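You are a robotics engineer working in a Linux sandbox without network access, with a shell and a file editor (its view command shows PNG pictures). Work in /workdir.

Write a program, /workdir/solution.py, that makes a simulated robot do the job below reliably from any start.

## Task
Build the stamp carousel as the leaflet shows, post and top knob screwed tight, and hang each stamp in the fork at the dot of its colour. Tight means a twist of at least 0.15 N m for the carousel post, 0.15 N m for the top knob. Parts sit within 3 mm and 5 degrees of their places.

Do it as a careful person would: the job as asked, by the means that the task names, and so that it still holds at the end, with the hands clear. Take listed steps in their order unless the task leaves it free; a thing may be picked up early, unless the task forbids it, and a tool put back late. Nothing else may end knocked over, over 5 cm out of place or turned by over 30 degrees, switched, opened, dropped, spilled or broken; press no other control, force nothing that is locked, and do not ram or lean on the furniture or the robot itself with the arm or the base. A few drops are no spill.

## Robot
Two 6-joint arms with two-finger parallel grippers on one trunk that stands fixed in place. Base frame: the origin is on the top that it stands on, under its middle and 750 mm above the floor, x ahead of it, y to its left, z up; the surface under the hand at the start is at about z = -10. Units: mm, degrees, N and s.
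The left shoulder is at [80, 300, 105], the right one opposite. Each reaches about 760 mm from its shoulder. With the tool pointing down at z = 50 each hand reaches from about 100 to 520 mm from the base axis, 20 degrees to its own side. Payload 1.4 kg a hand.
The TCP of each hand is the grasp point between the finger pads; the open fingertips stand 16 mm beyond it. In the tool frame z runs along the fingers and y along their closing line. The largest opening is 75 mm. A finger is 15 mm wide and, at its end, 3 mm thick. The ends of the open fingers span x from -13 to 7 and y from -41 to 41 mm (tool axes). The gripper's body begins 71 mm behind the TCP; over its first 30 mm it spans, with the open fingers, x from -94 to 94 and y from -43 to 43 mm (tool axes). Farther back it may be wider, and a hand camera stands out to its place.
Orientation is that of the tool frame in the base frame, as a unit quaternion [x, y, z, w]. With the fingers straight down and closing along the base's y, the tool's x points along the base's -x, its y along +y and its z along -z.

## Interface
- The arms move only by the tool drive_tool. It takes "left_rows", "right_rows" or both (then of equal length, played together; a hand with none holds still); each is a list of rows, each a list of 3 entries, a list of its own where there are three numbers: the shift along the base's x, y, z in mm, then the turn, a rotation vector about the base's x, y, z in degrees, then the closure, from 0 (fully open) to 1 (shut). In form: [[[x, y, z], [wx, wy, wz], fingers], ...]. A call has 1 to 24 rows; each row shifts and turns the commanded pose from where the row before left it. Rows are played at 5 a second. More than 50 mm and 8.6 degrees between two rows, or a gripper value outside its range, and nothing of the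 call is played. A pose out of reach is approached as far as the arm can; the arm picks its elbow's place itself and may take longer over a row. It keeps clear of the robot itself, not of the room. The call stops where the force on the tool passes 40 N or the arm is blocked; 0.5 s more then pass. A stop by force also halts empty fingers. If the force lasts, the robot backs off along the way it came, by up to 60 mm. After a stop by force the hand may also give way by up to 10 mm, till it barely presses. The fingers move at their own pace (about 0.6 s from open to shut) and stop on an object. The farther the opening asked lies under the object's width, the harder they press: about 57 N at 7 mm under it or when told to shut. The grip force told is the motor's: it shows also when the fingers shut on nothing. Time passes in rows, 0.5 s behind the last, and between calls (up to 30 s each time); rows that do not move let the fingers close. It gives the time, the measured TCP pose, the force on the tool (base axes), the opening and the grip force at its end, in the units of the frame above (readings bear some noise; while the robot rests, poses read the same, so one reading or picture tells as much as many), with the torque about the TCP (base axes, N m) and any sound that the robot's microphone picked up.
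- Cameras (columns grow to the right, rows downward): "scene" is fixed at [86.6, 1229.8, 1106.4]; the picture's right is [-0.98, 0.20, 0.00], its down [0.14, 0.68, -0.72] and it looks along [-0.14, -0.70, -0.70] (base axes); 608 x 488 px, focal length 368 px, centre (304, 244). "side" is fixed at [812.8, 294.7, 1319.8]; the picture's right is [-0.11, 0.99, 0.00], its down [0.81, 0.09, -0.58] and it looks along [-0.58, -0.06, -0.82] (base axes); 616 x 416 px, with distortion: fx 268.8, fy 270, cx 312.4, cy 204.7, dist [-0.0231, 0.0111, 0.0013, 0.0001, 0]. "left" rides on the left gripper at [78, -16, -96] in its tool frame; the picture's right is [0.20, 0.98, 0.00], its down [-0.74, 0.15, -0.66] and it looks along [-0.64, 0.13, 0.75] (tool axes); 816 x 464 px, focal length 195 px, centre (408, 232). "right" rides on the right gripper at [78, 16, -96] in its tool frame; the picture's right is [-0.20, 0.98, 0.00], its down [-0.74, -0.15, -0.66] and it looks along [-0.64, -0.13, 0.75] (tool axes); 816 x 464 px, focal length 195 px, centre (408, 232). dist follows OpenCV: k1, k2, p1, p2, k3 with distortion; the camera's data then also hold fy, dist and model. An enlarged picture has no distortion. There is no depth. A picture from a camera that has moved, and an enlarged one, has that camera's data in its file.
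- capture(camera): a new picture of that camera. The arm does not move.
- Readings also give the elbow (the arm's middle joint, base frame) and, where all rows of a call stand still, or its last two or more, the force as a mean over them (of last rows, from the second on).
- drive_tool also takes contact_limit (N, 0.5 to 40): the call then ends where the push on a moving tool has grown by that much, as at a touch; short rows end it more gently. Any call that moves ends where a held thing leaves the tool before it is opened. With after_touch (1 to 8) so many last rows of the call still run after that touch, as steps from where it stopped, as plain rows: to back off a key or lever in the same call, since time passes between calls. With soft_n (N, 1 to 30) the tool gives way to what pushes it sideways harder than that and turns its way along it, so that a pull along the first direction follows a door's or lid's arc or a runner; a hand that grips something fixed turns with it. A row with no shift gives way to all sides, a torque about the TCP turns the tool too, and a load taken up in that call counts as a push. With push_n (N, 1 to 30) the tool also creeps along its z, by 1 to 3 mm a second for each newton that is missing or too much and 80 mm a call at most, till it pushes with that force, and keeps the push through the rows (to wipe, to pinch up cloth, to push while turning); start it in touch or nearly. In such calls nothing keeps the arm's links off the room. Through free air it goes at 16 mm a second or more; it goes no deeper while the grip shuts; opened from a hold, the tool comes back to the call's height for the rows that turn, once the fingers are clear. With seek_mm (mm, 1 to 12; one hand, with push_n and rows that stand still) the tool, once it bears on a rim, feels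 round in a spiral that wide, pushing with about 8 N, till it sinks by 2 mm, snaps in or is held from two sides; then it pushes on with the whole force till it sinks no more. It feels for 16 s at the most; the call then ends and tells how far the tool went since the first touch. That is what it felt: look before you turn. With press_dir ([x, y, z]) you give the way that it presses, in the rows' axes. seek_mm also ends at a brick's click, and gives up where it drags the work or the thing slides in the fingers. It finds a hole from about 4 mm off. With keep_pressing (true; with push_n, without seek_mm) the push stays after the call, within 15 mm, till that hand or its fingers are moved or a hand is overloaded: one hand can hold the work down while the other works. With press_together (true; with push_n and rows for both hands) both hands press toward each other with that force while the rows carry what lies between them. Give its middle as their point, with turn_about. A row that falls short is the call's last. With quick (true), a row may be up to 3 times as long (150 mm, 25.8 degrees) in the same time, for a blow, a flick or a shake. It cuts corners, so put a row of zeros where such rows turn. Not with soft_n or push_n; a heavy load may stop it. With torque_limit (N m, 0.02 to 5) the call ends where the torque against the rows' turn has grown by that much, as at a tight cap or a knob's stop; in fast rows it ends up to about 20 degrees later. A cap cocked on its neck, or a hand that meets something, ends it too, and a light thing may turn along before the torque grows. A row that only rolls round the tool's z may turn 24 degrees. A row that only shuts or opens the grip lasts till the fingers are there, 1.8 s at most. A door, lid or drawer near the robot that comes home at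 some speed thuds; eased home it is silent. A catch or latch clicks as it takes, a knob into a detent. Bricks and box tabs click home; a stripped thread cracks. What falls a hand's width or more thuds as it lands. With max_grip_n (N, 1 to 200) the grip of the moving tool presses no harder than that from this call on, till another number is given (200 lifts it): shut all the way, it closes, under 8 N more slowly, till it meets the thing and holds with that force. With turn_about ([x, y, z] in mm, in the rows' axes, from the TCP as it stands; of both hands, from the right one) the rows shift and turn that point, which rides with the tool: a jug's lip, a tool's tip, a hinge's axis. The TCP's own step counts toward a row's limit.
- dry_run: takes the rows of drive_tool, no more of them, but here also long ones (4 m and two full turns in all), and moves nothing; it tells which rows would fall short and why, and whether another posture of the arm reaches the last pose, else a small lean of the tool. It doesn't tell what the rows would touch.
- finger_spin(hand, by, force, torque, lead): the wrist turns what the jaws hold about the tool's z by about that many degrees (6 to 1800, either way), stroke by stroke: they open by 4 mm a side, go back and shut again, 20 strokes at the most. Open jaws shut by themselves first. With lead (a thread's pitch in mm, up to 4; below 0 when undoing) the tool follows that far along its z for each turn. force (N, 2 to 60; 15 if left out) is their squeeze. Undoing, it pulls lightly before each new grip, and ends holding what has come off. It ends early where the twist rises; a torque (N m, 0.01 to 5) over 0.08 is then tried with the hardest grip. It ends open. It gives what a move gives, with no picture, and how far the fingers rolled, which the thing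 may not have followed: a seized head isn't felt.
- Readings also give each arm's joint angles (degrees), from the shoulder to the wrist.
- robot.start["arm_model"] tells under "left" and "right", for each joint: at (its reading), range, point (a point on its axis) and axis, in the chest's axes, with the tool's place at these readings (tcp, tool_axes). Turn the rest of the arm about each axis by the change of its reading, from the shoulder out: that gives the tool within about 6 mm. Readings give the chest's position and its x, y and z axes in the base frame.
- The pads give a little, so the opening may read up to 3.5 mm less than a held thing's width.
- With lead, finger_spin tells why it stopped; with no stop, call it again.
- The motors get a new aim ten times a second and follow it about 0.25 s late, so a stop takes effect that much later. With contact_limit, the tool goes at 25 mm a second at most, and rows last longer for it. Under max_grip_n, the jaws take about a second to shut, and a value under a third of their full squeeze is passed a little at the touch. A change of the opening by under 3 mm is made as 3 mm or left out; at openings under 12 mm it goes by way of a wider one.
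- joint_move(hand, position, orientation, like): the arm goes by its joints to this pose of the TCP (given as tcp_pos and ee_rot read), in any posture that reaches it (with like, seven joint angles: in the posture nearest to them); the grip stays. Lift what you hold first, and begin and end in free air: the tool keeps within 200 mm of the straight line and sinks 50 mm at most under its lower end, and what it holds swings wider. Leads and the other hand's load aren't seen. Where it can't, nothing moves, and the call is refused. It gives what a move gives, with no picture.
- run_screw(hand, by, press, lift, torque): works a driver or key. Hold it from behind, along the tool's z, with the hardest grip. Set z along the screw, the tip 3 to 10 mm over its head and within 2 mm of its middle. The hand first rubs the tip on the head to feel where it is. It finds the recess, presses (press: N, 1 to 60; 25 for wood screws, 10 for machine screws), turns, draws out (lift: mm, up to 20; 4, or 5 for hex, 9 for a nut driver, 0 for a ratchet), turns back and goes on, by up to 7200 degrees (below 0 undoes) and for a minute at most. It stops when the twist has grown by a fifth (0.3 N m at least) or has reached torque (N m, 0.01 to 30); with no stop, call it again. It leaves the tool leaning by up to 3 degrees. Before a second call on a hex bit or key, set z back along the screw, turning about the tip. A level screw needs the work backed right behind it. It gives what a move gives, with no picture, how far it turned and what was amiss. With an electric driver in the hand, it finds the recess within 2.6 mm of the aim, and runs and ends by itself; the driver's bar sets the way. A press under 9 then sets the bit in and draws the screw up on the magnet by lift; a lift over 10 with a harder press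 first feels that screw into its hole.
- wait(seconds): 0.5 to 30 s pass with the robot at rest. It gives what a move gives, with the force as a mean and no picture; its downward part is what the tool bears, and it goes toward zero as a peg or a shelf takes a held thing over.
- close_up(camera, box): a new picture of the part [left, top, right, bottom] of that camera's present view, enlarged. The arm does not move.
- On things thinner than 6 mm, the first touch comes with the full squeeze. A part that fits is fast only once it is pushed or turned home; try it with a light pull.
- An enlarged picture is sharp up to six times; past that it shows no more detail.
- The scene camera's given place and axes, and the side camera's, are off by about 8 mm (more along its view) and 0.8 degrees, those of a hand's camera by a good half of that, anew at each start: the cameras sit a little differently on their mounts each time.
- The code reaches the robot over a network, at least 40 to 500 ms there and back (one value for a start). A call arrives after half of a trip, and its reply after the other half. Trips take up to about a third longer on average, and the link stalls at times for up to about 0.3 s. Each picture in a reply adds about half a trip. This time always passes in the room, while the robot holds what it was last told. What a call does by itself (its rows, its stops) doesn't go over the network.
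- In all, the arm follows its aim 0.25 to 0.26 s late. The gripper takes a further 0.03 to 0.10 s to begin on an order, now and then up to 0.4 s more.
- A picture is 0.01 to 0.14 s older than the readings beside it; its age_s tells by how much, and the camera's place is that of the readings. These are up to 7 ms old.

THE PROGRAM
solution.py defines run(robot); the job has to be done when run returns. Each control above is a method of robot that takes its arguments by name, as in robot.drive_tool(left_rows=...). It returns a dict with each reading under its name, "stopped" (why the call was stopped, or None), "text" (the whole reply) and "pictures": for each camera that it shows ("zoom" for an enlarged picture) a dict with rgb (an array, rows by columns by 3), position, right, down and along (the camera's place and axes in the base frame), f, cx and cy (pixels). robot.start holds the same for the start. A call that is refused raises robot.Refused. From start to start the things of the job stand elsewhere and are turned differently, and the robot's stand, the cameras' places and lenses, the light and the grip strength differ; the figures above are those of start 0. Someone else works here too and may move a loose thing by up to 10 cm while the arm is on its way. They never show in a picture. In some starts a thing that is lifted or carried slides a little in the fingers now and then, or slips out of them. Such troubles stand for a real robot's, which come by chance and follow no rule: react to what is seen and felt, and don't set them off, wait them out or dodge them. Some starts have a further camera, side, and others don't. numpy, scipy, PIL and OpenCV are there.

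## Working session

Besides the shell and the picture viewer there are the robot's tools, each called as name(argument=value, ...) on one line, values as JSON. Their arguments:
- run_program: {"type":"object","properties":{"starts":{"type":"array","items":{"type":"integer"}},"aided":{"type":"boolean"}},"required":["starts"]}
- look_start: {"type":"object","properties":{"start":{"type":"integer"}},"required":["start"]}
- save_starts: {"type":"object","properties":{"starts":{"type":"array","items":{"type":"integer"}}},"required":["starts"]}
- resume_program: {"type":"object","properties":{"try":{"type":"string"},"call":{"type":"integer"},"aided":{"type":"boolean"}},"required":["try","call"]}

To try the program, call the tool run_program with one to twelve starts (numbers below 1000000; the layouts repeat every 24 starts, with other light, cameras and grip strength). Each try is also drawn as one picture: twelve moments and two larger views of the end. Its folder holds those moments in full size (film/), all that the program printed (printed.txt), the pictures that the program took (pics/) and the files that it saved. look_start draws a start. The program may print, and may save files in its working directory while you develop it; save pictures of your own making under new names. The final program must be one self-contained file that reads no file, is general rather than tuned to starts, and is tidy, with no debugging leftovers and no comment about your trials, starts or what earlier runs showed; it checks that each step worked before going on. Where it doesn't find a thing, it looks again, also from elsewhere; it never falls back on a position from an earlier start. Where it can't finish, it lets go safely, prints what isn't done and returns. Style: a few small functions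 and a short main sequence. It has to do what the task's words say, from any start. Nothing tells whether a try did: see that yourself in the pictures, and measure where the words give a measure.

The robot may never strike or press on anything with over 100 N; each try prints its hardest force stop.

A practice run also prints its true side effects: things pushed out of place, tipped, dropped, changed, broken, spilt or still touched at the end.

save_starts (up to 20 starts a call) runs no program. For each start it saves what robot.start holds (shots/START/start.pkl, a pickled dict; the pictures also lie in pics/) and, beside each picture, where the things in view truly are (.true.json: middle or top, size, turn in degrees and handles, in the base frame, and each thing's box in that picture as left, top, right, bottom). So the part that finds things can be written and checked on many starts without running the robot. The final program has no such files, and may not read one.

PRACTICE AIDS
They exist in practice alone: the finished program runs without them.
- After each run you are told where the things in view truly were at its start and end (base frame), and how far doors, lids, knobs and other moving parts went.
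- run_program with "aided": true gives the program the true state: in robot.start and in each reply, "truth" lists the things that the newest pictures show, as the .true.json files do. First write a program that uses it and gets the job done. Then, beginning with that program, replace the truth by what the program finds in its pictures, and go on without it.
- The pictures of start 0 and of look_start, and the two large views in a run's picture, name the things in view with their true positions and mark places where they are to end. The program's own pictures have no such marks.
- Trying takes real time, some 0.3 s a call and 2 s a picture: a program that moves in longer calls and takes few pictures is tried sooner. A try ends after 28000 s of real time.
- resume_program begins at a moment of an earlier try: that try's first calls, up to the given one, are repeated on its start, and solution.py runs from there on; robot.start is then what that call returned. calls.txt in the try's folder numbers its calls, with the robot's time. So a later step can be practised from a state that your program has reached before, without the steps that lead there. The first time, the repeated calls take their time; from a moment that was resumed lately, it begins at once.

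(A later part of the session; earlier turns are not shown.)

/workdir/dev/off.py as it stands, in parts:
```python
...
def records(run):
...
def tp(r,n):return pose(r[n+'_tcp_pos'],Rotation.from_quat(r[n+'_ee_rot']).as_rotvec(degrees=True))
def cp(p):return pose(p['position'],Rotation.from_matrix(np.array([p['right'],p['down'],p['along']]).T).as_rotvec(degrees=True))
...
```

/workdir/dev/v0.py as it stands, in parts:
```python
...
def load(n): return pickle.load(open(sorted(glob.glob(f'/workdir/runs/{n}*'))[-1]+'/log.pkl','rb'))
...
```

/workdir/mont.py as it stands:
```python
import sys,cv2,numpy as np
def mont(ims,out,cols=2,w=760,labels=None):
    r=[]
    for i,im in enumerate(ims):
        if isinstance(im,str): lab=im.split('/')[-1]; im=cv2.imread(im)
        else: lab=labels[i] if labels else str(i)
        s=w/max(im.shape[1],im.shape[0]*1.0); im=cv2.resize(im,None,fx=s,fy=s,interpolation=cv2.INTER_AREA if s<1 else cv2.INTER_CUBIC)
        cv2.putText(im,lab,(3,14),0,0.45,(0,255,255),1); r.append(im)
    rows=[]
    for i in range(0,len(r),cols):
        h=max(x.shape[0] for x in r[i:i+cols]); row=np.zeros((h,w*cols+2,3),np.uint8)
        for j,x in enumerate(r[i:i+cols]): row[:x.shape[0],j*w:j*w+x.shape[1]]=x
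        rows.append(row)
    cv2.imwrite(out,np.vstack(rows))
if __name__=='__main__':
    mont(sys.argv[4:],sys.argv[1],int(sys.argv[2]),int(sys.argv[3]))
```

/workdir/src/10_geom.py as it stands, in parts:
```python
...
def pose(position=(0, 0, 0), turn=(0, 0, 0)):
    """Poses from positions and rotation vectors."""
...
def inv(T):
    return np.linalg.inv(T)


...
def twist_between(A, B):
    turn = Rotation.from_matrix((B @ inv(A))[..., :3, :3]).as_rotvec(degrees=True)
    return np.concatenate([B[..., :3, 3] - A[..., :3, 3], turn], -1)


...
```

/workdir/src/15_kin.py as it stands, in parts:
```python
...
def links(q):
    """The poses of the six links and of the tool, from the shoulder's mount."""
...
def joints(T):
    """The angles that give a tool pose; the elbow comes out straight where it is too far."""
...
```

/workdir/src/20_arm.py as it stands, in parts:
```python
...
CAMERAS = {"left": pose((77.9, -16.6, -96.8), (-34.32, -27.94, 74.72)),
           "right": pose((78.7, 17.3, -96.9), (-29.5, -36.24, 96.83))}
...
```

View /workdir/pics/plan0.png

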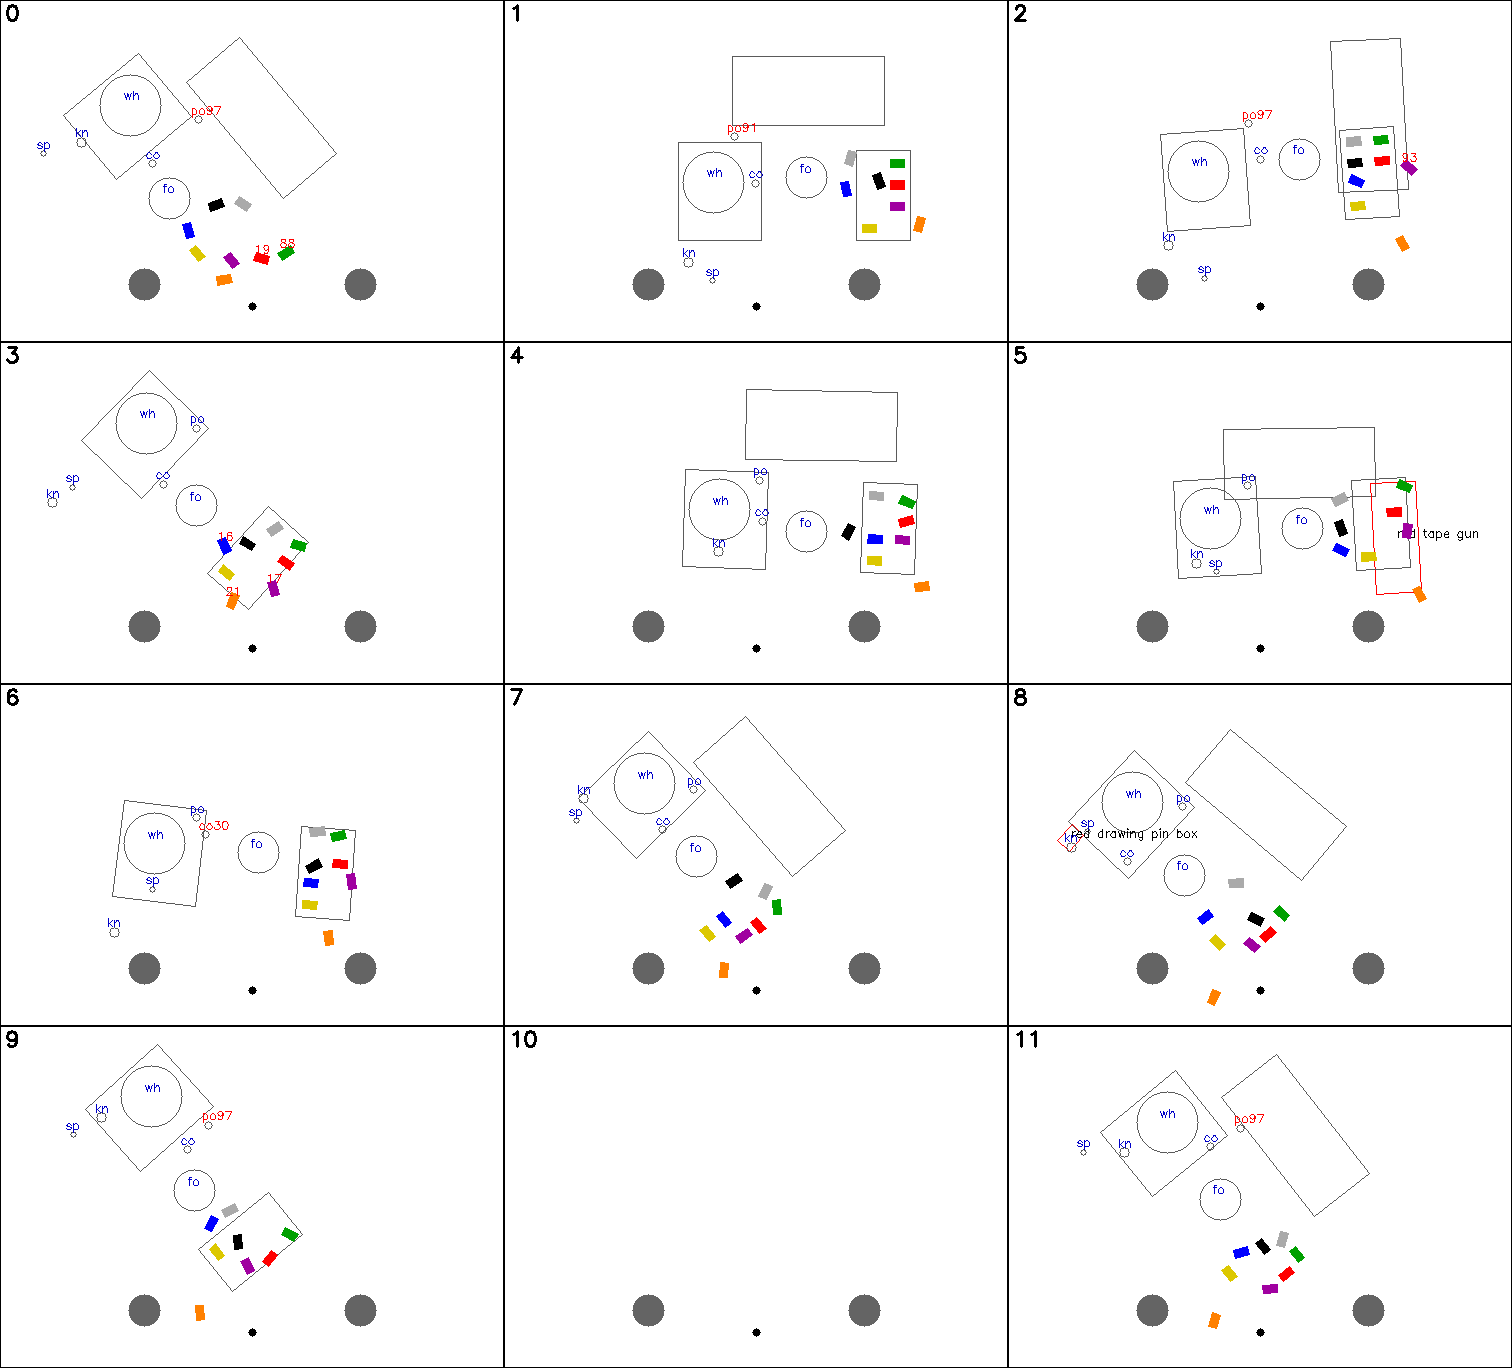

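View /workdir/pics/plan1.png

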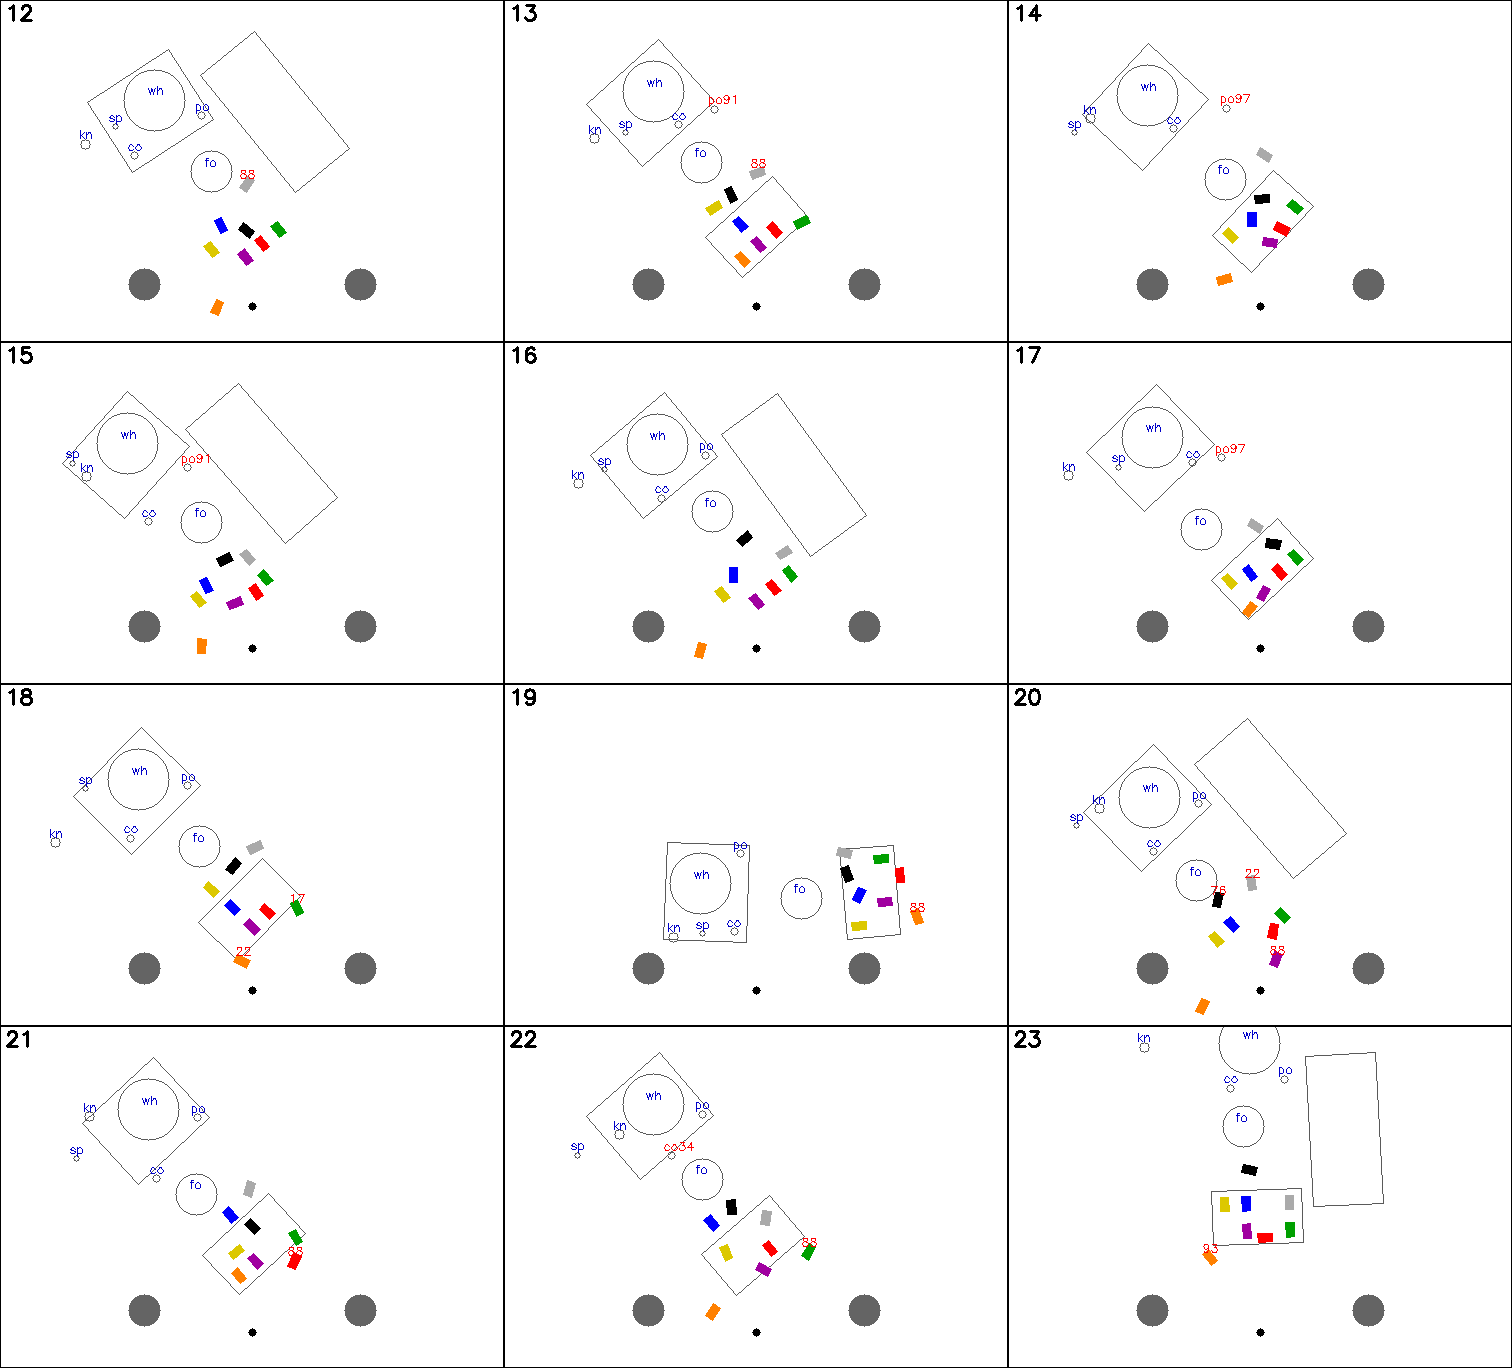

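```bash
cd /workdir && ls runs/013_start7 runs/013_start7/pics | head -80 | tr '\n' ' '; python3 mont.py pics/m.png 2 816 start0/pics/000_scene.png start0/pics/000_side.png start0/pics/000_left.png start0/pics/000_right.png
```

```text
runs/013_start7: calls.txt drives.pkl film film.png fits fits.pkl log.txt pics printed.txt rec.pkl solution.py  runs/013_start7/pics: 000_left.json 000_left.png 000_right.json 000_right.png 000_scene.json 000_scene.png 000_side.json 000_side.png 004_zoom.json 004_zoom.png 005_left.json 005_left.png 006_zoom.json 006_zoom.png 010_left.json 010_left.png 011_zoom.json 011_zoom.png 012_zoom.json 012_zoom.png 014_left.json 014_left.png 015_zoom.json 015_zoom.png 016_zoom.json 016_zoom.png 019_left.json 019_left.png 021_left.json 021_left.png 022_zoom.json 022_zoom.png 023_zoom.json 023_zoom.png 026_left.json 026_left.png 027_zoom.json 027_zoom.png 028_zoom.json 028_zoom.png 030_left.json 030_left.png 032_zoom.json 032_zoom.png 034_left.json 034_left.png 035_zoom.json 035_zoom.png 036_zoom.json 036_zoom.png 039_left.json 039_left.png 040_zoom.json 040_zoom.png 072_zoom.json 072_zoom.png 087_zoom.json 087_zoom.png 091_zoom.json 091_zoom.png 092_zoom.json 092_zoom.png 097_zoom.json 097_zoom.png 098_zoom.json 098_zoom.png 
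```

View /workdir/pics/m.png

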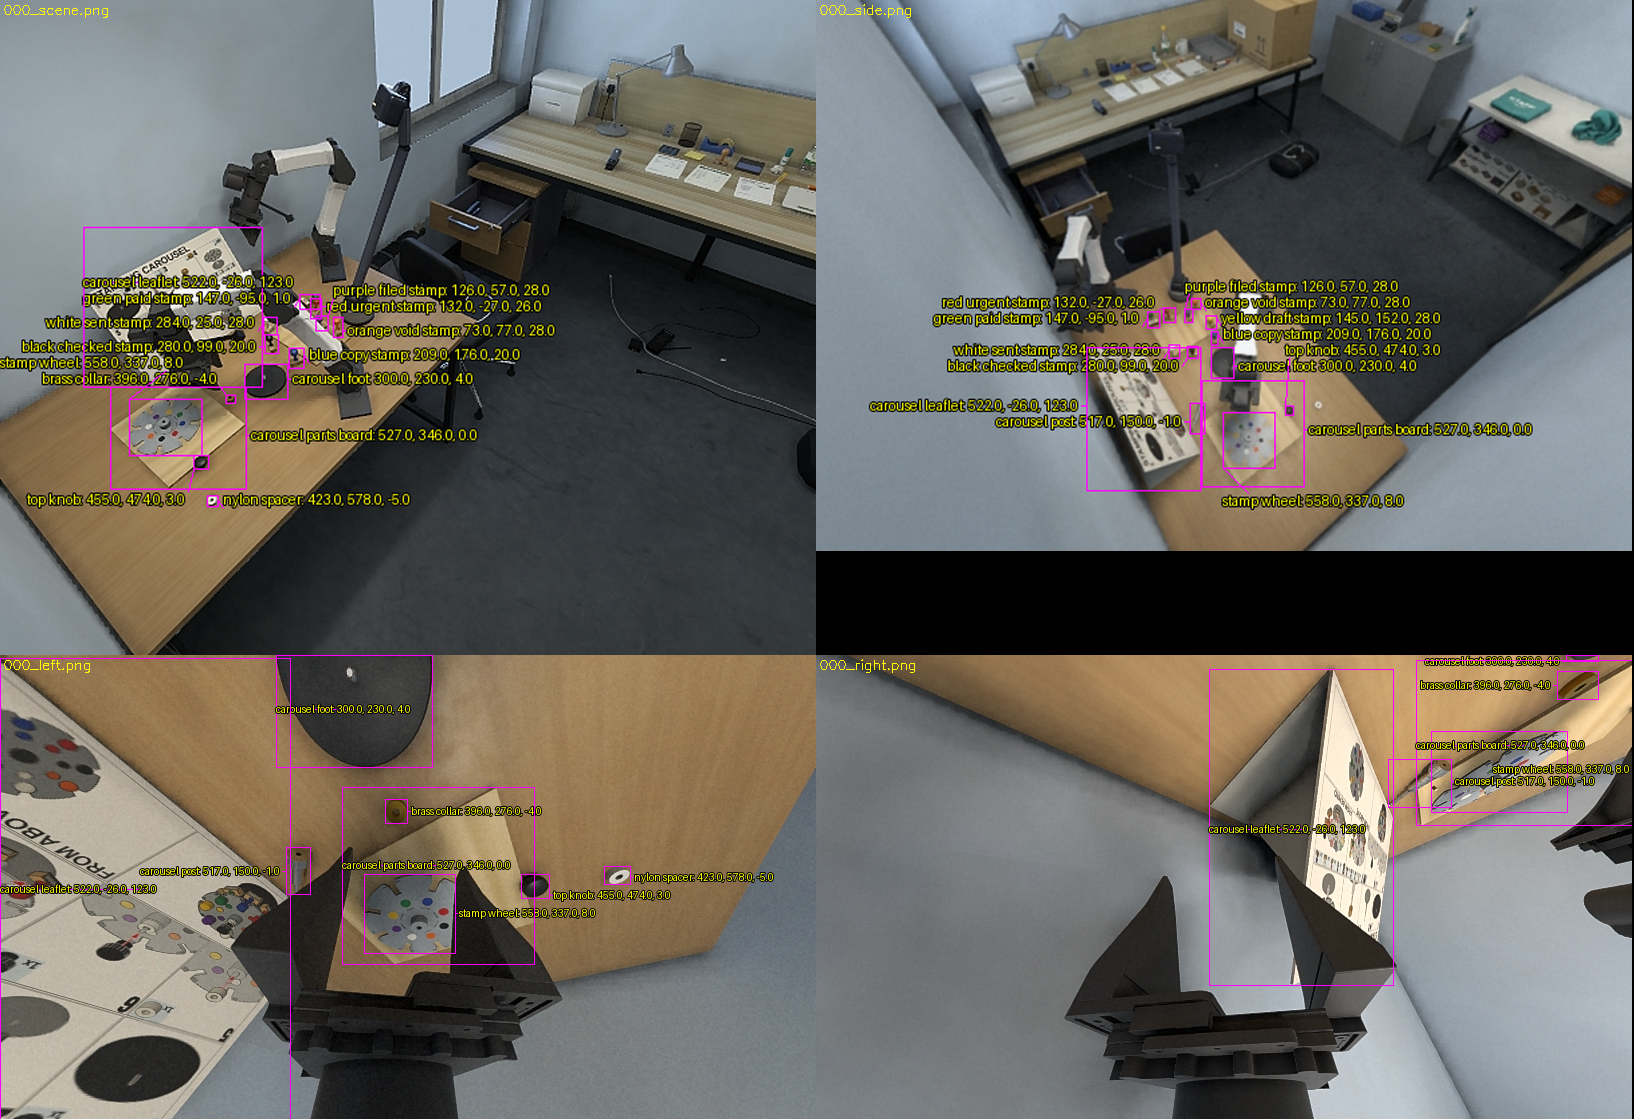

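```bash
cd /workdir/dev && cat > c1.py <<'E'
from off import *
def loadall(f):
    R=[]
    with open(f,'rb') as g:
        while 1:
            try:R.append(pickle.load(g))
            except EOFError:return R
for run in ('013_start7',):
    D=loadall(f'/workdir/runs/{run}/drives.pkl')
    S=[d for d in D if d['by'][-1]=='run']
    print(S[0]['m0'])
    for d in S: print(d['n'],'da',d['a']-d['a0'],'dm',d['m']-d['m0'],'lead',d['a']-d['m'])
    S=[d for d in D if 'settle' in d['by'][-1]][:24]
    for d in S: print(d['n'],d['load'],'da',d['a']-d['a0'],'dm',d['m']-d['m0'],'lead',d['a']-d['m'])
E
python3 c1.py | tr -s ' '; ls ../runs/013_start7/fits | tr '\n' ' '
```

```text
[ -9.87 -10.4 15.02 79.97 -10.13 15.07]
35 da [ 0.15 1.43 -1.83 0.11 1.84 1.91] dm [ 0.14 0.19 -0.08 0.27 0.21 0.43] lead [ 0.39 0.66 -1.12 0.71 0.81 0.56]
36 da [ 0.15 0.17 -0.12 0.19 0.16 0.26] dm [0.25 0.22 0.03 0.12 0.13 0.04] lead [ 0.29 0.62 -1.27 0.78 0.84 0.79]
37 da [ 0.19 0.18 -0.08 0.13 0.13 0.11] dm [0. 0. 0. 0. 0. 0.] lead [ 0.48 0.8 -1.34 0.91 0.97 0.9 ]
38 da [ 0.09 0.1 -0.09 0.08 0.08 0.09] dm [ 0.31 0.29 -0.08 0.19 0.11 0.46] lead [ 0.26 0.61 -1.35 0.79 0.94 0.53]
39 da [-0.79 -1.61 2.33 -1.79 -1.98 -1.53] dm [-0.35 -0.08 -0.04 -0.03 -0.21 -0.26] lead [-0.18 -0.92 1.02 -0.97 -0.83 -0.74]
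40 da [-0.23 -0.13 0.07 -0.09 -0.15 -0.19] dm [ 0.05 -0.47 0.46 -0.33 -0.25 -0.1 ] lead [-0.46 -0.59 0.63 -0.73 -0.74 -0.83]
41 da [-0.07 -0.29 0.27 -0.21 -0.17 -0.13] dm [-0.05 -0.12 0.19 -0.09 0.01 -0.17] lead [-0.48 -0.75 0.71 -0.85 -0.91 -0.8 ]
42 da [-0.11 -0.15 0.16 -0.11 -0.06 -0.16] dm [-0.12 -0.07 0.15 -0.11 0.01 -0.23] lead [-0.47 -0.83 0.73 -0.85 -0.99 -0.72]
43 da [ 1.19 1.9 -2.45 2.05 2.3 1.77] dm [ 0.54 0.51 -0.45 0.59 0.45 0.59] lead [ 0.18 0.55 -1.28 0.62 0.86 0.46]
44 da [ 0.46 0.45 -0.42 0.47 0.41 0.48] dm [ 0.66 0.42 -0.36 0.27 0.2 0.7 ] lead [-0.03 0.58 -1.33 0.82 1.07 0.24]
45 da [ 0.5 0.41 -0.39 0.35 0.31 0.52] dm [ 0.03 0.34 -0.47 0.46 0.7 0.3 ] lead [ 0.45 0.66 -1.24 0.71 0.68 0.46]
46 da [ 0.25 0.37 -0.43 0.43 0.51 0.36] dm [ 0.71 0.34 -0.28 0.26 -0.01 0.49] lead [-0.01 0.69 -1.39 0.88 1.2 0.34]
47 da [-0.85 -1.9 2.51 -2.1 -2.5 -1.49] dm [-0.43 -0.48 0.42 -0.45 -0.36 -0.57] lead [-0.42 -0.73 0.7 -0.76 -0.94 -0.58]
48 da [-0.41 -0.43 0.41 -0.43 -0.37 -0.47] dm [-0.39 -0.51 0.39 -0.37 -0.24 -0.21] lead [-0.45 -0.65 0.72 -0.82 -1.07 -0.84]
49 da [-0.4 -0.45 0.4 -0.38 -0.32 -0.32] dm [-0.27 -0.26 0.25 -0.36 -0.35 -0.29] lead [-0.57 -0.84 0.86 -0.84 -1.04 -0.87]
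50 da [-0.35 -0.35 0.34 -0.38 -0.36 -0.36] dm [-0.37 -0.04 0.31 -0.18 -0.42 -0.27] lead [-0.55 -1.15 0.9 -1.04 -0.98 -0.95]
51 da [ 1.46 2.61 -3.04 2.68 2.81 2.13] dm [ 0.55 0.85 -0.78 0.75 1.05 0.41] lead [ 0.36 0.61 -1.36 0.89 0.78 0.76]
52 da [ 0.7 0.82 -0.79 0.79 0.89 0.64] dm [ 0.77 0.81 -0.78 0.82 0.94 0.72] lead [ 0.3 0.62 -1.37 0.85 0.73 0.68]
53 da [ 0.79 0.8 -0.79 0.82 0.85 0.77] dm [ 0.83 0.89 -1.01 0.87 0.72 0.98] lead [ 0.25 0.53 -1.16 0.81 0.87 0.47]
54 da [ 0.81 0.82 -0.89 0.84 0.77 0.87] dm [ 0.89 0.62 -0.73 0.82 0.84 0.94] lead [ 0.18 0.74 -1.32 0.82 0.79 0.4 ]
55 da [-1.51 -2.56 2.98 -2.56 -2.56 -2.1 ] dm [-0.74 -0.84 0.89 -0.84 -0.97 -0.81] lead [-0.59 -0.98 0.77 -0.9 -0.8 -0.89]
56 da [-0.78 -0.8 0.84 -0.84 -0.87 -0.8 ] dm [-0.9 -1.17 0.97 -1.1 -0.89 -0.63] lead [-0.47 -0.61 0.64 -0.64 -0.78 -1.07]
57 da [-0.84 -0.95 0.87 -0.93 -0.83 -0.73] dm [-0.74 -0.74 0.85 -0.89 -0.68 -1.16] lead [-0.56 -0.81 0.66 -0.68 -0.92 -0.64]
58 da [-0.78 -0.78 0.82 -0.83 -0.74 -0.94] dm [-0.69 -0.74 0.66 -0.68 -0.68 -0.64] lead [-0.65 -0.85 0.82 -0.84 -0.98 -0.94]
62 None da [ 0.23 0.34 -0.89 2.09 -0.8 0.51] dm [-0. 0.33 -1.03 0.48 0.02 -0.01] lead [-0.25 1.34 -0.91 0.81 0.03 -0.29]
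63 None da [ 0. -3.09 2.06 -2.14 0. 0. ] dm [ 0.04 0.02 -0.09 0.07 -0.13 0.01] lead [-0.29 -1.77 1.23 -1.4 0.16 -0.31]
64 None da [-0.41 -0. 0.22 -0.01 0.81 0. ] dm [ 0. -0.08 0.27 -0.19 -0. 0. ] lead [-0.7 -1.7 1.19 -1.22 0.98 -0.31]
65 None da [-0.06 1.4 0.22 1.02 0.11 0. ] dm [-0.13 -0.04 0.92 -0.07 0.08 0.02] lead [-0.63 -0.26 0.49 -0.13 1. -0.33]
66 None da [ 0.45 -0. -2.07 -0. -0.84 0. ] dm [ 0.05 -0.01 -0.26 0.04 -0.11 0.02] lead [-0.23 -0.24 -1.32 -0.18 0.27 -0.34]
67 None da [ 0. -0. -0.29 -0.01 0.89 0. ] dm [ 0.07 0.11 -0.18 0.07 0.11 -0.02] lead [-0.3 -0.36 -1.43 -0.26 1.06 -0.32]
68 None da [-0.43 -1.66 -0.11 -1.11 -0.86 0. ] dm [-0.09 -0.08 -0.25 -0.29 -0.18 0. ] lead [-0.64 -1.93 -1.3 -1.08 0.38 -0.32]
69 None da [0.43 1.64 1.26 2.02 0.92 0. ] dm [-0.02 0.05 0.1 0.01 0.37 -0.07] lead [-0.19 -0.34 -0.13 0.93 0.93 -0.25]
77 post da [ 0.47 1.01 0.69 -1.14 -0.81 0.78] dm [ 0.09 0. 0.84 -1.15 -0.36 -0.13] lead [ 0.49 0.95 0.42 -0.73 -0.62 0.77]
78 post da [ 0.22 0.14 -2.2 -0.14 0.9 0.19] dm [ 0.15 0.55 -0.37 -0.01 0.14 -0.03] lead [ 0.55 0.54 -1.41 -0.86 0.14 0.99]
79 post da [ 0.16 -2.16 -0.09 -0.13 -0.93 0.19] dm [ 0.24 -0.21 0.04 -0.37 -0.2 0.47] lead [ 0.47 -1.41 -1.53 -0.62 -0.6 0.71]
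82 post da [-3.25 2.5 -0.3 1.7 5.51 -3.07] dm [-2.45 0.11 -0.23 0.18 3.4 -1.38] lead [-0.33 0.99 -1.6 0.9 1.51 -0.99]
83 post da [-0.17 0.2 -0.06 0.24 0.44 -0.24] dm [-0.02 0.18 0.13 0.08 0.52 -0.24] lead [-0.48 1.02 -1.79 1.06 1.42 -0.99]
84 post da [ 0.46 0.1 -0.14 0.31 -1.94 0.84] dm [ 0.03 0.32 -0.46 0.61 -0.08 0.05] lead [-0.06 0.8 -1.48 0.76 -0.44 -0.2 ]
85 post da [-0.47 -2.33 2.13 -1.39 0.88 0. ] dm [ 0.01 -0.2 0.39 -0.21 -0.02 0.07] lead [-0.54 -1.33 0.26 -0.42 0.46 -0.27]
86 post da [-0.04 1.07 -1.87 0.64 0. 0. ] dm [-0.07 0.1 -0.08 0.1 0.07 -0.09] lead [-0.51 -0.37 -1.52 0.11 0.4 -0.17]
87 post da [ 0.49 -1.16 0. -0.54 -0.89 0. ] dm [ 0.1 -0.04 -0.28 -0.05 -0.09 0. ] lead [-0.12 -1.48 -1.24 -0.37 -0.4 -0.18]
88 post da [-0.49 -0.05 1.69 0.54 0.88 0. ] dm [-0.11 0.03 -0.01 0.1 0.08 -0.02] lead [-0.5 -1.56 0.46 0.07 0.41 -0.15]
89 post da [ 0.5 -0.06 0.03 -0.54 0.01 0. ] dm [ 0.13 -0.1 0.33 -0.11 -0.03 0.11] lead [-0.14 -1.53 0.16 -0.35 0.46 -0.27]
92 post da [ 0.69 -0.11 -0.67 -0.15 -1.21 -0. ] dm [ 0.23 0.01 0. -0.05 -0.17 -0.13] lead [ 0.32 -1.65 -0.51 -0.44 -0.58 -0.14]
93 post da [ 0.04 -0.08 0. -0.02 -0.01 0. ] dm [0. 0. 0. 0. 0. 0.] lead [ 0.37 -1.72 -0.51 -0.47 -0.6 -0.14]
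94 post da [ 0. -0.08 0. -0.02 -0. 0. ] dm [0. 0. 0. 0. 0. 0.] lead [ 0.37 -1.8 -0.51 -0.48 -0.6 -0.14]
95 post da [ 0. -0.08 0. -0.02 -0. 0. ] dm [ 0.04 -0.59 0.08 -0.1 0.02 0.14] lead [ 0.33 -1.29 -0.59 -0.4 -0.62 -0.28]
96 post da [ 0.09 2.46 0. -0.06 -0.01 0. ] dm [-0.03 0.29 -0.16 0.14 -0.13 -0.18] lead [ 0.45 0.89 -0.42 -0.6 -0.5 -0.1 ]
001a_box_0.94.jpg 002a_foot_0.77.jpg 003a_wheel_0.96.jpg 004a_foot_0.89.jpg 005a_wheel_0.91.jpg 006a_foot_0.77.jpg 007a_wheel_0.93.jpg 008a_foot_0.70.jpg 009a_wheel_0.92.jpg 010a_foot_0.63.jpg 011a_foot_0.82.jpg 012a_wheel_0.95.jpg 013a_foot_0.72.jpg 014a_foot_0.69.jpg 015a_post_0.46.jpg 016a_post_0.46.jpg 017a_post_0.40.jpg 018a_foot_0.81.jpg 018b_foot_0.81.jpg 019a_post_0.59.jpg 020a_foot_0.81.jpg 020b_foot_0.81.jpg 021a_post_0.62.jpg 022a_foot_0.69.jpg 022b_foot_0.69.jpg 
```

```bash
cd /workdir/dev && cat > c2.py <<'E'
from off import *
R=records('013_start7')
np.set_printoptions(precision=3)
print(R[0][3]['arm_model']['left'])
for n,name,kw,r in R[35:48]:
    m=joints(inv(pose((60,300,105)))@tp(r,'left'))
    print(n,r['left_tcp_pos'],r['left_ee_rot'],r['left_joint angles'],r['left_elbow'],m.round(2))
print(R[39][3]['text']); print({k:v for k,v in R[5][3]['pictures']['left'].items()})
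E
python3 c2.py | tr -s ' '; cat lib0.py | head -40
```

```text
{'at': [0.7, 25.31, 0.0, 73.96, 81.26, 89.05, 1.03], 'range': [[-148.0, 173.0], [-88.0, 118.0], [0.0, 0.0], [2.0, 175.0], [-88.0, 88.0], [2.0, 178.0], [-118.0, 118.0]], 'point': [[60.0, 300.0, -40.9], [80.0, 299.7, 0.0], [80.0, 299.7, 0.0], [192.9, 298.4, 238.7], [444.3, 295.3, 258.4], [483.1, 294.9, 184.0], [443.3, 294.8, 149.1]], 'axis': [[0.0, 0.0, -1.0], [0.0121, 0.9999, 0.0], [0.0, 0.0, 0.0], [0.0121, 0.9999, 0.0], [0.0121, 0.9999, 0.0], [0.9999, -0.0121, -0.0093], [0.0095, 0.0164, 0.9998]], 'slides': [False, False, False, False, False, False, False], 'tcp': [398.0, 292.4, 18.6], 'tool_axes': [[-0.9999, -0.0058, 0.0096], [-0.006, 0.9998, -0.0163], [-0.0095, -0.0164, -0.9998]]}
35 [255.3, 249.2, 161.8] [0.221, 0.97, -0.084, 0.048] [9.8, -10.2, 0.0, 104.9, 80.2, 80.1, -15.5] [33.9, 305.2, 364.9] [ -9.73 -10.22 14.94 80.24 -9.92 15.5 ]
36 [255.2, 250.5, 161.0] [0.219, 0.971, -0.083, 0.045] [9.5, -10.0, 0.0, 104.9, 80.4, 80.2, -15.6] [34.8, 304.0, 365.0] [ -9.48 -10. 14.97 80.36 -9.79 15.54]
37 [255.2, 250.5, 161.0] [0.219, 0.971, -0.083, 0.045] [9.5, -10.0, 0.0, 104.9, 80.4, 80.2, -15.6] [34.8, 304.0, 365.0] [ -9.48 -10. 14.97 80.36 -9.79 15.54]
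38 [255.4, 252.2, 160.4] [0.22, 0.971, -0.082, 0.042] [9.2, -9.8, 0.0, 104.9, 80.5, 80.3, -16.1] [34.8, 304.0, 365.0] [-9.18 -9.72 14.9 80.56 -9.69 15.99]
39 [255.1, 250.2, 160.9] [0.221, 0.971, -0.084, 0.043] [9.5, -9.7, 0.0, 104.8, 80.5, 80.0, -15.8] [36.1, 303.8, 365.0] [-9.53 -9.8 14.85 80.53 -9.9 15.74]
40 [254.3, 249.7, 160.5] [0.22, 0.971, -0.086, 0.046] [9.5, -10.3, 0.0, 105.3, 80.2, 79.9, -15.6] [33.1, 303.8, 365.0] [ -9.48 -10.26 15.31 80.2 -10.14 15.63]
41 [253.8, 249.5, 160.1] [0.219, 0.971, -0.086, 0.046] [9.5, -10.4, 0.0, 105.5, 80.1, 79.9, -15.5] [33.0, 305.0, 364.9] [ -9.53 -10.38 15.51 80.11 -10.13 15.47]
42 [253.5, 249.0, 159.7] [0.218, 0.971, -0.086, 0.046] [9.7, -10.4, 0.0, 105.6, 80.0, 79.9, -15.2] [33.0, 305.0, 364.9] [ -9.65 -10.45 15.66 79.99 -10.12 15.23]
43 [254.0, 252.6, 159.9] [0.218, 0.972, -0.082, 0.041] [9.1, -9.9, 0.0, 105.2, 80.5, 80.4, -15.8] [35.0, 304.1, 365.1] [-9.1 -9.94 15.21 80.58 -9.67 15.83]
44 [255.4, 255.8, 160.0] [0.218, 0.972, -0.08, 0.039] [8.5, -9.5, 0.0, 104.8, 80.9, 80.6, -16.4] [37.0, 303.0, 365.0] [-8.44 -9.52 14.85 80.85 -9.47 16.52]
45 [255.9, 258.1, 160.8] [0.22, 0.972, -0.074, 0.036] [8.4, -9.2, 0.0, 104.4, 81.3, 81.3, -16.7] [38.1, 302.9, 365.8] [-8.42 -9.19 14.37 81.31 -8.77 16.82]
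46 [256.8, 260.8, 160.9] [0.218, 0.973, -0.074, 0.034] [7.8, -8.8, 0.0, 104.1, 81.6, 81.3, -17.2] [39.9, 303.0, 366.0] [-7.71 -8.84 14.09 81.57 -8.78 17.31]
47 [256.1, 257.9, 160.7] [0.217, 0.972, -0.077, 0.038] [8.2, -9.3, 0.0, 104.5, 81.1, 80.9, -16.8] [37.1, 303.1, 366.0] [-8.14 -9.32 14.51 81.12 -9.14 16.74]
clock: 46.5
left_tcp_pos: [255.1, 250.2, 160.9]
left_ee_rot: [0.221, 0.971, -0.084, 0.043]
left_wrist_force: [3.9, 0.6, 3.9]
left_mean force: [4.82, 0.45, 3.28]
left_wrist_torque: [0.11, 0.01, -0.08]
left_finger_gap: 75.0
left_finger_force: 0.1
left_joint angles: [9.5, -9.7, 0.0, 104.8, 80.5, 80.0, -15.8]
left_elbow: [36.1, 303.8, 365.0]
right_tcp_pos: [302.1, -242.3, 180.4]
right_ee_rot: [-0.005, 0.968, 0.066, 0.244]
right_wrist_force: [0.2, -0.1, -0.4]
right_mean force: [0.12, -0.17, -0.16]
right_wrist_torque: [0.02, 0.01, -0.01]
right_finger_gap: 75.0
right_finger_force: 0.0
right_joint angles: [9.8, -21.2, 0.0, 111.2, 60.8, 87.2, 9.9]
right_elbow: [-13.9, -313.0, 350.8]
left joints allow a turn about the tool's z of: [110.0, -140.0]
chest position: [-0.1, 0.0, 104.8]
chest axes: [[1.0, 0.0, 0.0], [0.0, 1.0, 0.0], [0.0, 0.0, 1.0]]
head pan, tilt: [15.7, 57.5]
{'position': array([239. , 302.1, 272.7]), 'right': array([ 0.186, 0.928, -0.324]), 'down': array([0.671, 0.121, 0.732]), 'along': array([ 0.718, -0.354, -0.6 ]), 'f': 195.4, 'cx': 408.0, 'cy': 232.0, 'age_s': 0.031, 'file': '/workdir/runs/013_start7/pics/005_left.png'}
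import numpy as np, cv2, pickle, time
from scipy.spatial.transform import Rotation as Rot
np.set_printoptions(precision=2,suppress=True,linewidth=250)
def rot(v): return Rot.from_rotvec(np.asarray(v,float),degrees=True).as_matrix()
def rotvec(R): return Rot.from_matrix(R).as_rotvec(degrees=True)
def unit(v): v=np.asarray(v,float); return v/np.linalg.norm(v)
LO=np.array([-148,-88,2,-88,2,-118.]);HI=np.array([173,118,175,88,178,118.])
R0=np.array([[0,0,1],[0,1,0],[-1,0,0.]])
def fk(side,q):
    """side +1 left"""
    A=rot([0,0,-side*q[0]]); p=np.array([60,300.*side,105])+A@[20,0,0]; P=[p]
    A=A@rot([0,q[1],0]); p=p+A@[0,0,264]; P.append(p)
    A=A@rot([0,q[2]-90,0]); p=p+A@[245,0,60]; P.append(p)
    A=A@rot([0,q[3],0]); p=p+A@[74,0,0]; P.append(p)
    A=A@rot([0,0,side*(q[4]-90)]); p=p+A@[166.3,0,0]
    R=A@rot([-side*q[5],0,0])@R0
    return p+44*R[:,0],R,P
def ik(side,p,R):
    w=p-44*R[:,0]-166.3*R[:,2]-[60,300*side,105]
    a=np.degrees(np.arctan2(w[1],w[0])); A=rot([0,0,a]); z=A.T@R[:,2]
    yaw=np.degrees(np.arcsin(np.clip(z[1],-1,1))); pitch=np.arctan2(-z[2],z[0])
    r=np.hypot(*w[:2])-20-74*np.cos(pitch); h=w[2]+74*np.sin(pitch); L=np.hypot(245,60)
    c=(r*r+h*h-264**2-L*L)/(2*264*L)
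    if abs(c)>1: return None
    e=np.arccos(c); q2=np.degrees(np.arctan2(r,h)-np.arctan2(L*np.sin(e),264+L*np.cos(e))); q3=np.degrees(e+np.arctan2(60,245))
    pitch=np.degrees(pitch)
    M=(A@rot([0,pitch,0])@rot([0,0,yaw])).T@R@R0.T
    return np.array([-side*a,q2,q3,pitch+90-q2-q3,90+side*yaw,-side*np.degrees(np.arctan2(M[2,1],M[1,1]))])
def toolR(yaw,pitch,roll=0):
    """heading yaw, pitch 90 = straight down"""
    return rot([0,0,yaw])@rot([0,pitch,0])@R0@rot([0,0,roll])
LOG=[]
class Arm:
    def __init__(s,robot,name):
        s.robot=robot;s.name=name;s.side=1 if name=='left' else -1;s.read(robot.start);s.cp,s.cR=s.p.copy(),s.R.copy();s.grip=1-s.gap/75
    def read(s,r):
        n=s.name;s.r=r;s.p=np.array(r[n+'_tcp_pos']);s.R=Rot.from_quat(r[n+'_ee_rot']).as_matrix();s.q=np.array(r[n+'_joint angles'])[[0,1,3,4,5,6]]
        s.gap=r[n+'_finger_gap'];s.F=np.array(r[n+'_wrist_force']);s.T=np.array(r[n+'_wrist_torque']);return r
    def extra(s):
        keep=[l for l in s.r['text'].split('\n') if not l.startswith(('left_','right_','chest','clock','left joints allow','right joints allow'))]
```

```bash
cd /workdir/dev && cat >> off.py <<'E'
def loadall(f):
    R=[]
    with open(f,'rb') as g:
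        while 1:
            try:R.append(pickle.load(g))
            except EOFError:return R
E
cat > c2.py <<'E'
from off import *
np.set_printoptions(precision=3)
for run in ('013_start7','013_start12'):
    D=loadall(f'/workdir/runs/{run}/drives.pkl')
    S=[d for d in D if d['by'][-1]=='run'];sg=np.array([(1,-1)[k//4%2] for k in range(24)])
    L=np.array([d['a']-d['m'] for d in S]);E=[]
    for s in(1,-1):
        mean=L[sg==s].mean(0);print('lead',mean)
        for d in np.array(S)[sg==s]:E.append(twist_between(links(d['a']-mean)[-1],links(d['m'])[-1]))
    print(np.std(E,0));print(np.array(E)[:12].round(2))
    R=records(run);M=[];last=None
    for n,name,kw,r in R[1:]:
        if 'left_tcp_pos' in r:last=r
        for p in r['pictures'].values():M.append(twist_between(CAMERAS['left'],inv(tp(last,'left'))@cp(p)))
    print('cam',np.mean(M,0),np.std(M,0),np.median(abs(M-np.median(M,0)),0)*1.48)
E
python3 c2.py | tr -s ' '
```

```text
lead [ 0.258 0.638 -1.295 0.799 0.879 0.549]
lead [-0.487 -0.811 0.763 -0.827 -0.915 -0.823]
[0.267 0.533 0.346 0.126 0.139 0.134]
[[ 0.14 -0.3 0.79 0.05 -0.12 -0.11]
 [-0.06 -0.17 0.06 0.02 0.06 0.21]
 [-0.22 -1.27 0.33 -0.14 -0.14 0.12]
 [-0.23 -0.14 -0.32 -0.05 0.1 -0.03]
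 [-0.49 0.48 -0.14 0.06 0.22 -0.01]
 [ 0.26 0.62 -0.31 -0.17 0.04 -0.03]
 [-0.21 0.01 0.24 0.21 -0.03 -0.27]
 [ 0.09 0.14 -0.21 -0.32 -0.03 0.04]
 [ 0.05 -0.24 -0.38 0.09 0.03 0.11]
 [-0.05 0.21 -0.4 0.15 0.04 0.1 ]
 [ 0.64 0.03 0.16 0.01 -0.05 -0.08]
 [ 0. 0.65 0.19 0.08 -0.12 -0.07]]
cam [ 0.016 -0.068 -0.005 -0.041 -0.043 0.036] [0.157 0.136 0.158 0.06 0.097 0.057] [0.098 0.165 0.165 0.059 0.129 0.053]
lead [ 0.305 0.687 -1.348 0.813 0.699 0.633]
lead [-0.239 -0.88 0.859 -0.736 -0.929 -0.617]
[0.373 0.502 0.456 0.104 0.156 0.126]
[[ 0.87 -0.12 1.29 0.04 -0.25 0.1 ]
 [ 0.4 -0.39 0.7 0.13 -0.24 -0.13]
 [ 0.32 -0.11 -0.46 0.03 0.43 -0. ]
 [ 0.1 -1.11 -0.03 -0.15 0.03 -0.14]
 [-0.23 0.14 -0.49 0.05 0.05 0.22]
 [-0.19 -0.53 -0.6 -0.19 0.05 -0.07]
 [-0.13 0.58 -0.31 0.06 0.09 -0.05]
 [ 0.23 0.85 -0.44 -0.01 -0.08 0.3 ]
 [-0.76 0.47 -0.28 0.08 0.01 -0.05]
 [-0.51 -0.01 0.28 0.02 -0.08 -0.13]
 [-0.15 0.34 -0.02 -0.03 0.23 0.08]
 [-0.01 -0.13 0.37 -0.06 -0.23 -0.13]]
cam [-0.032 -0.043 0.033 0.001 -0.047 -0.067] [0.207 0.133 0.18 0.047 0.055 0.048] [0.265 0.125 0.193 0.045 0.067 0.049]
```

```bash
cd /workdir; r=runs/013_start7/fits; python3 mont.py pics/m.png 2 816 $r/015a* $r/017a* $r/021a* $r/022b* runs/013_start7/pics/087_zoom.png $(ls runs/013_start12/pics/*zoom.png | tail -1)
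```

```text
(no output)
```

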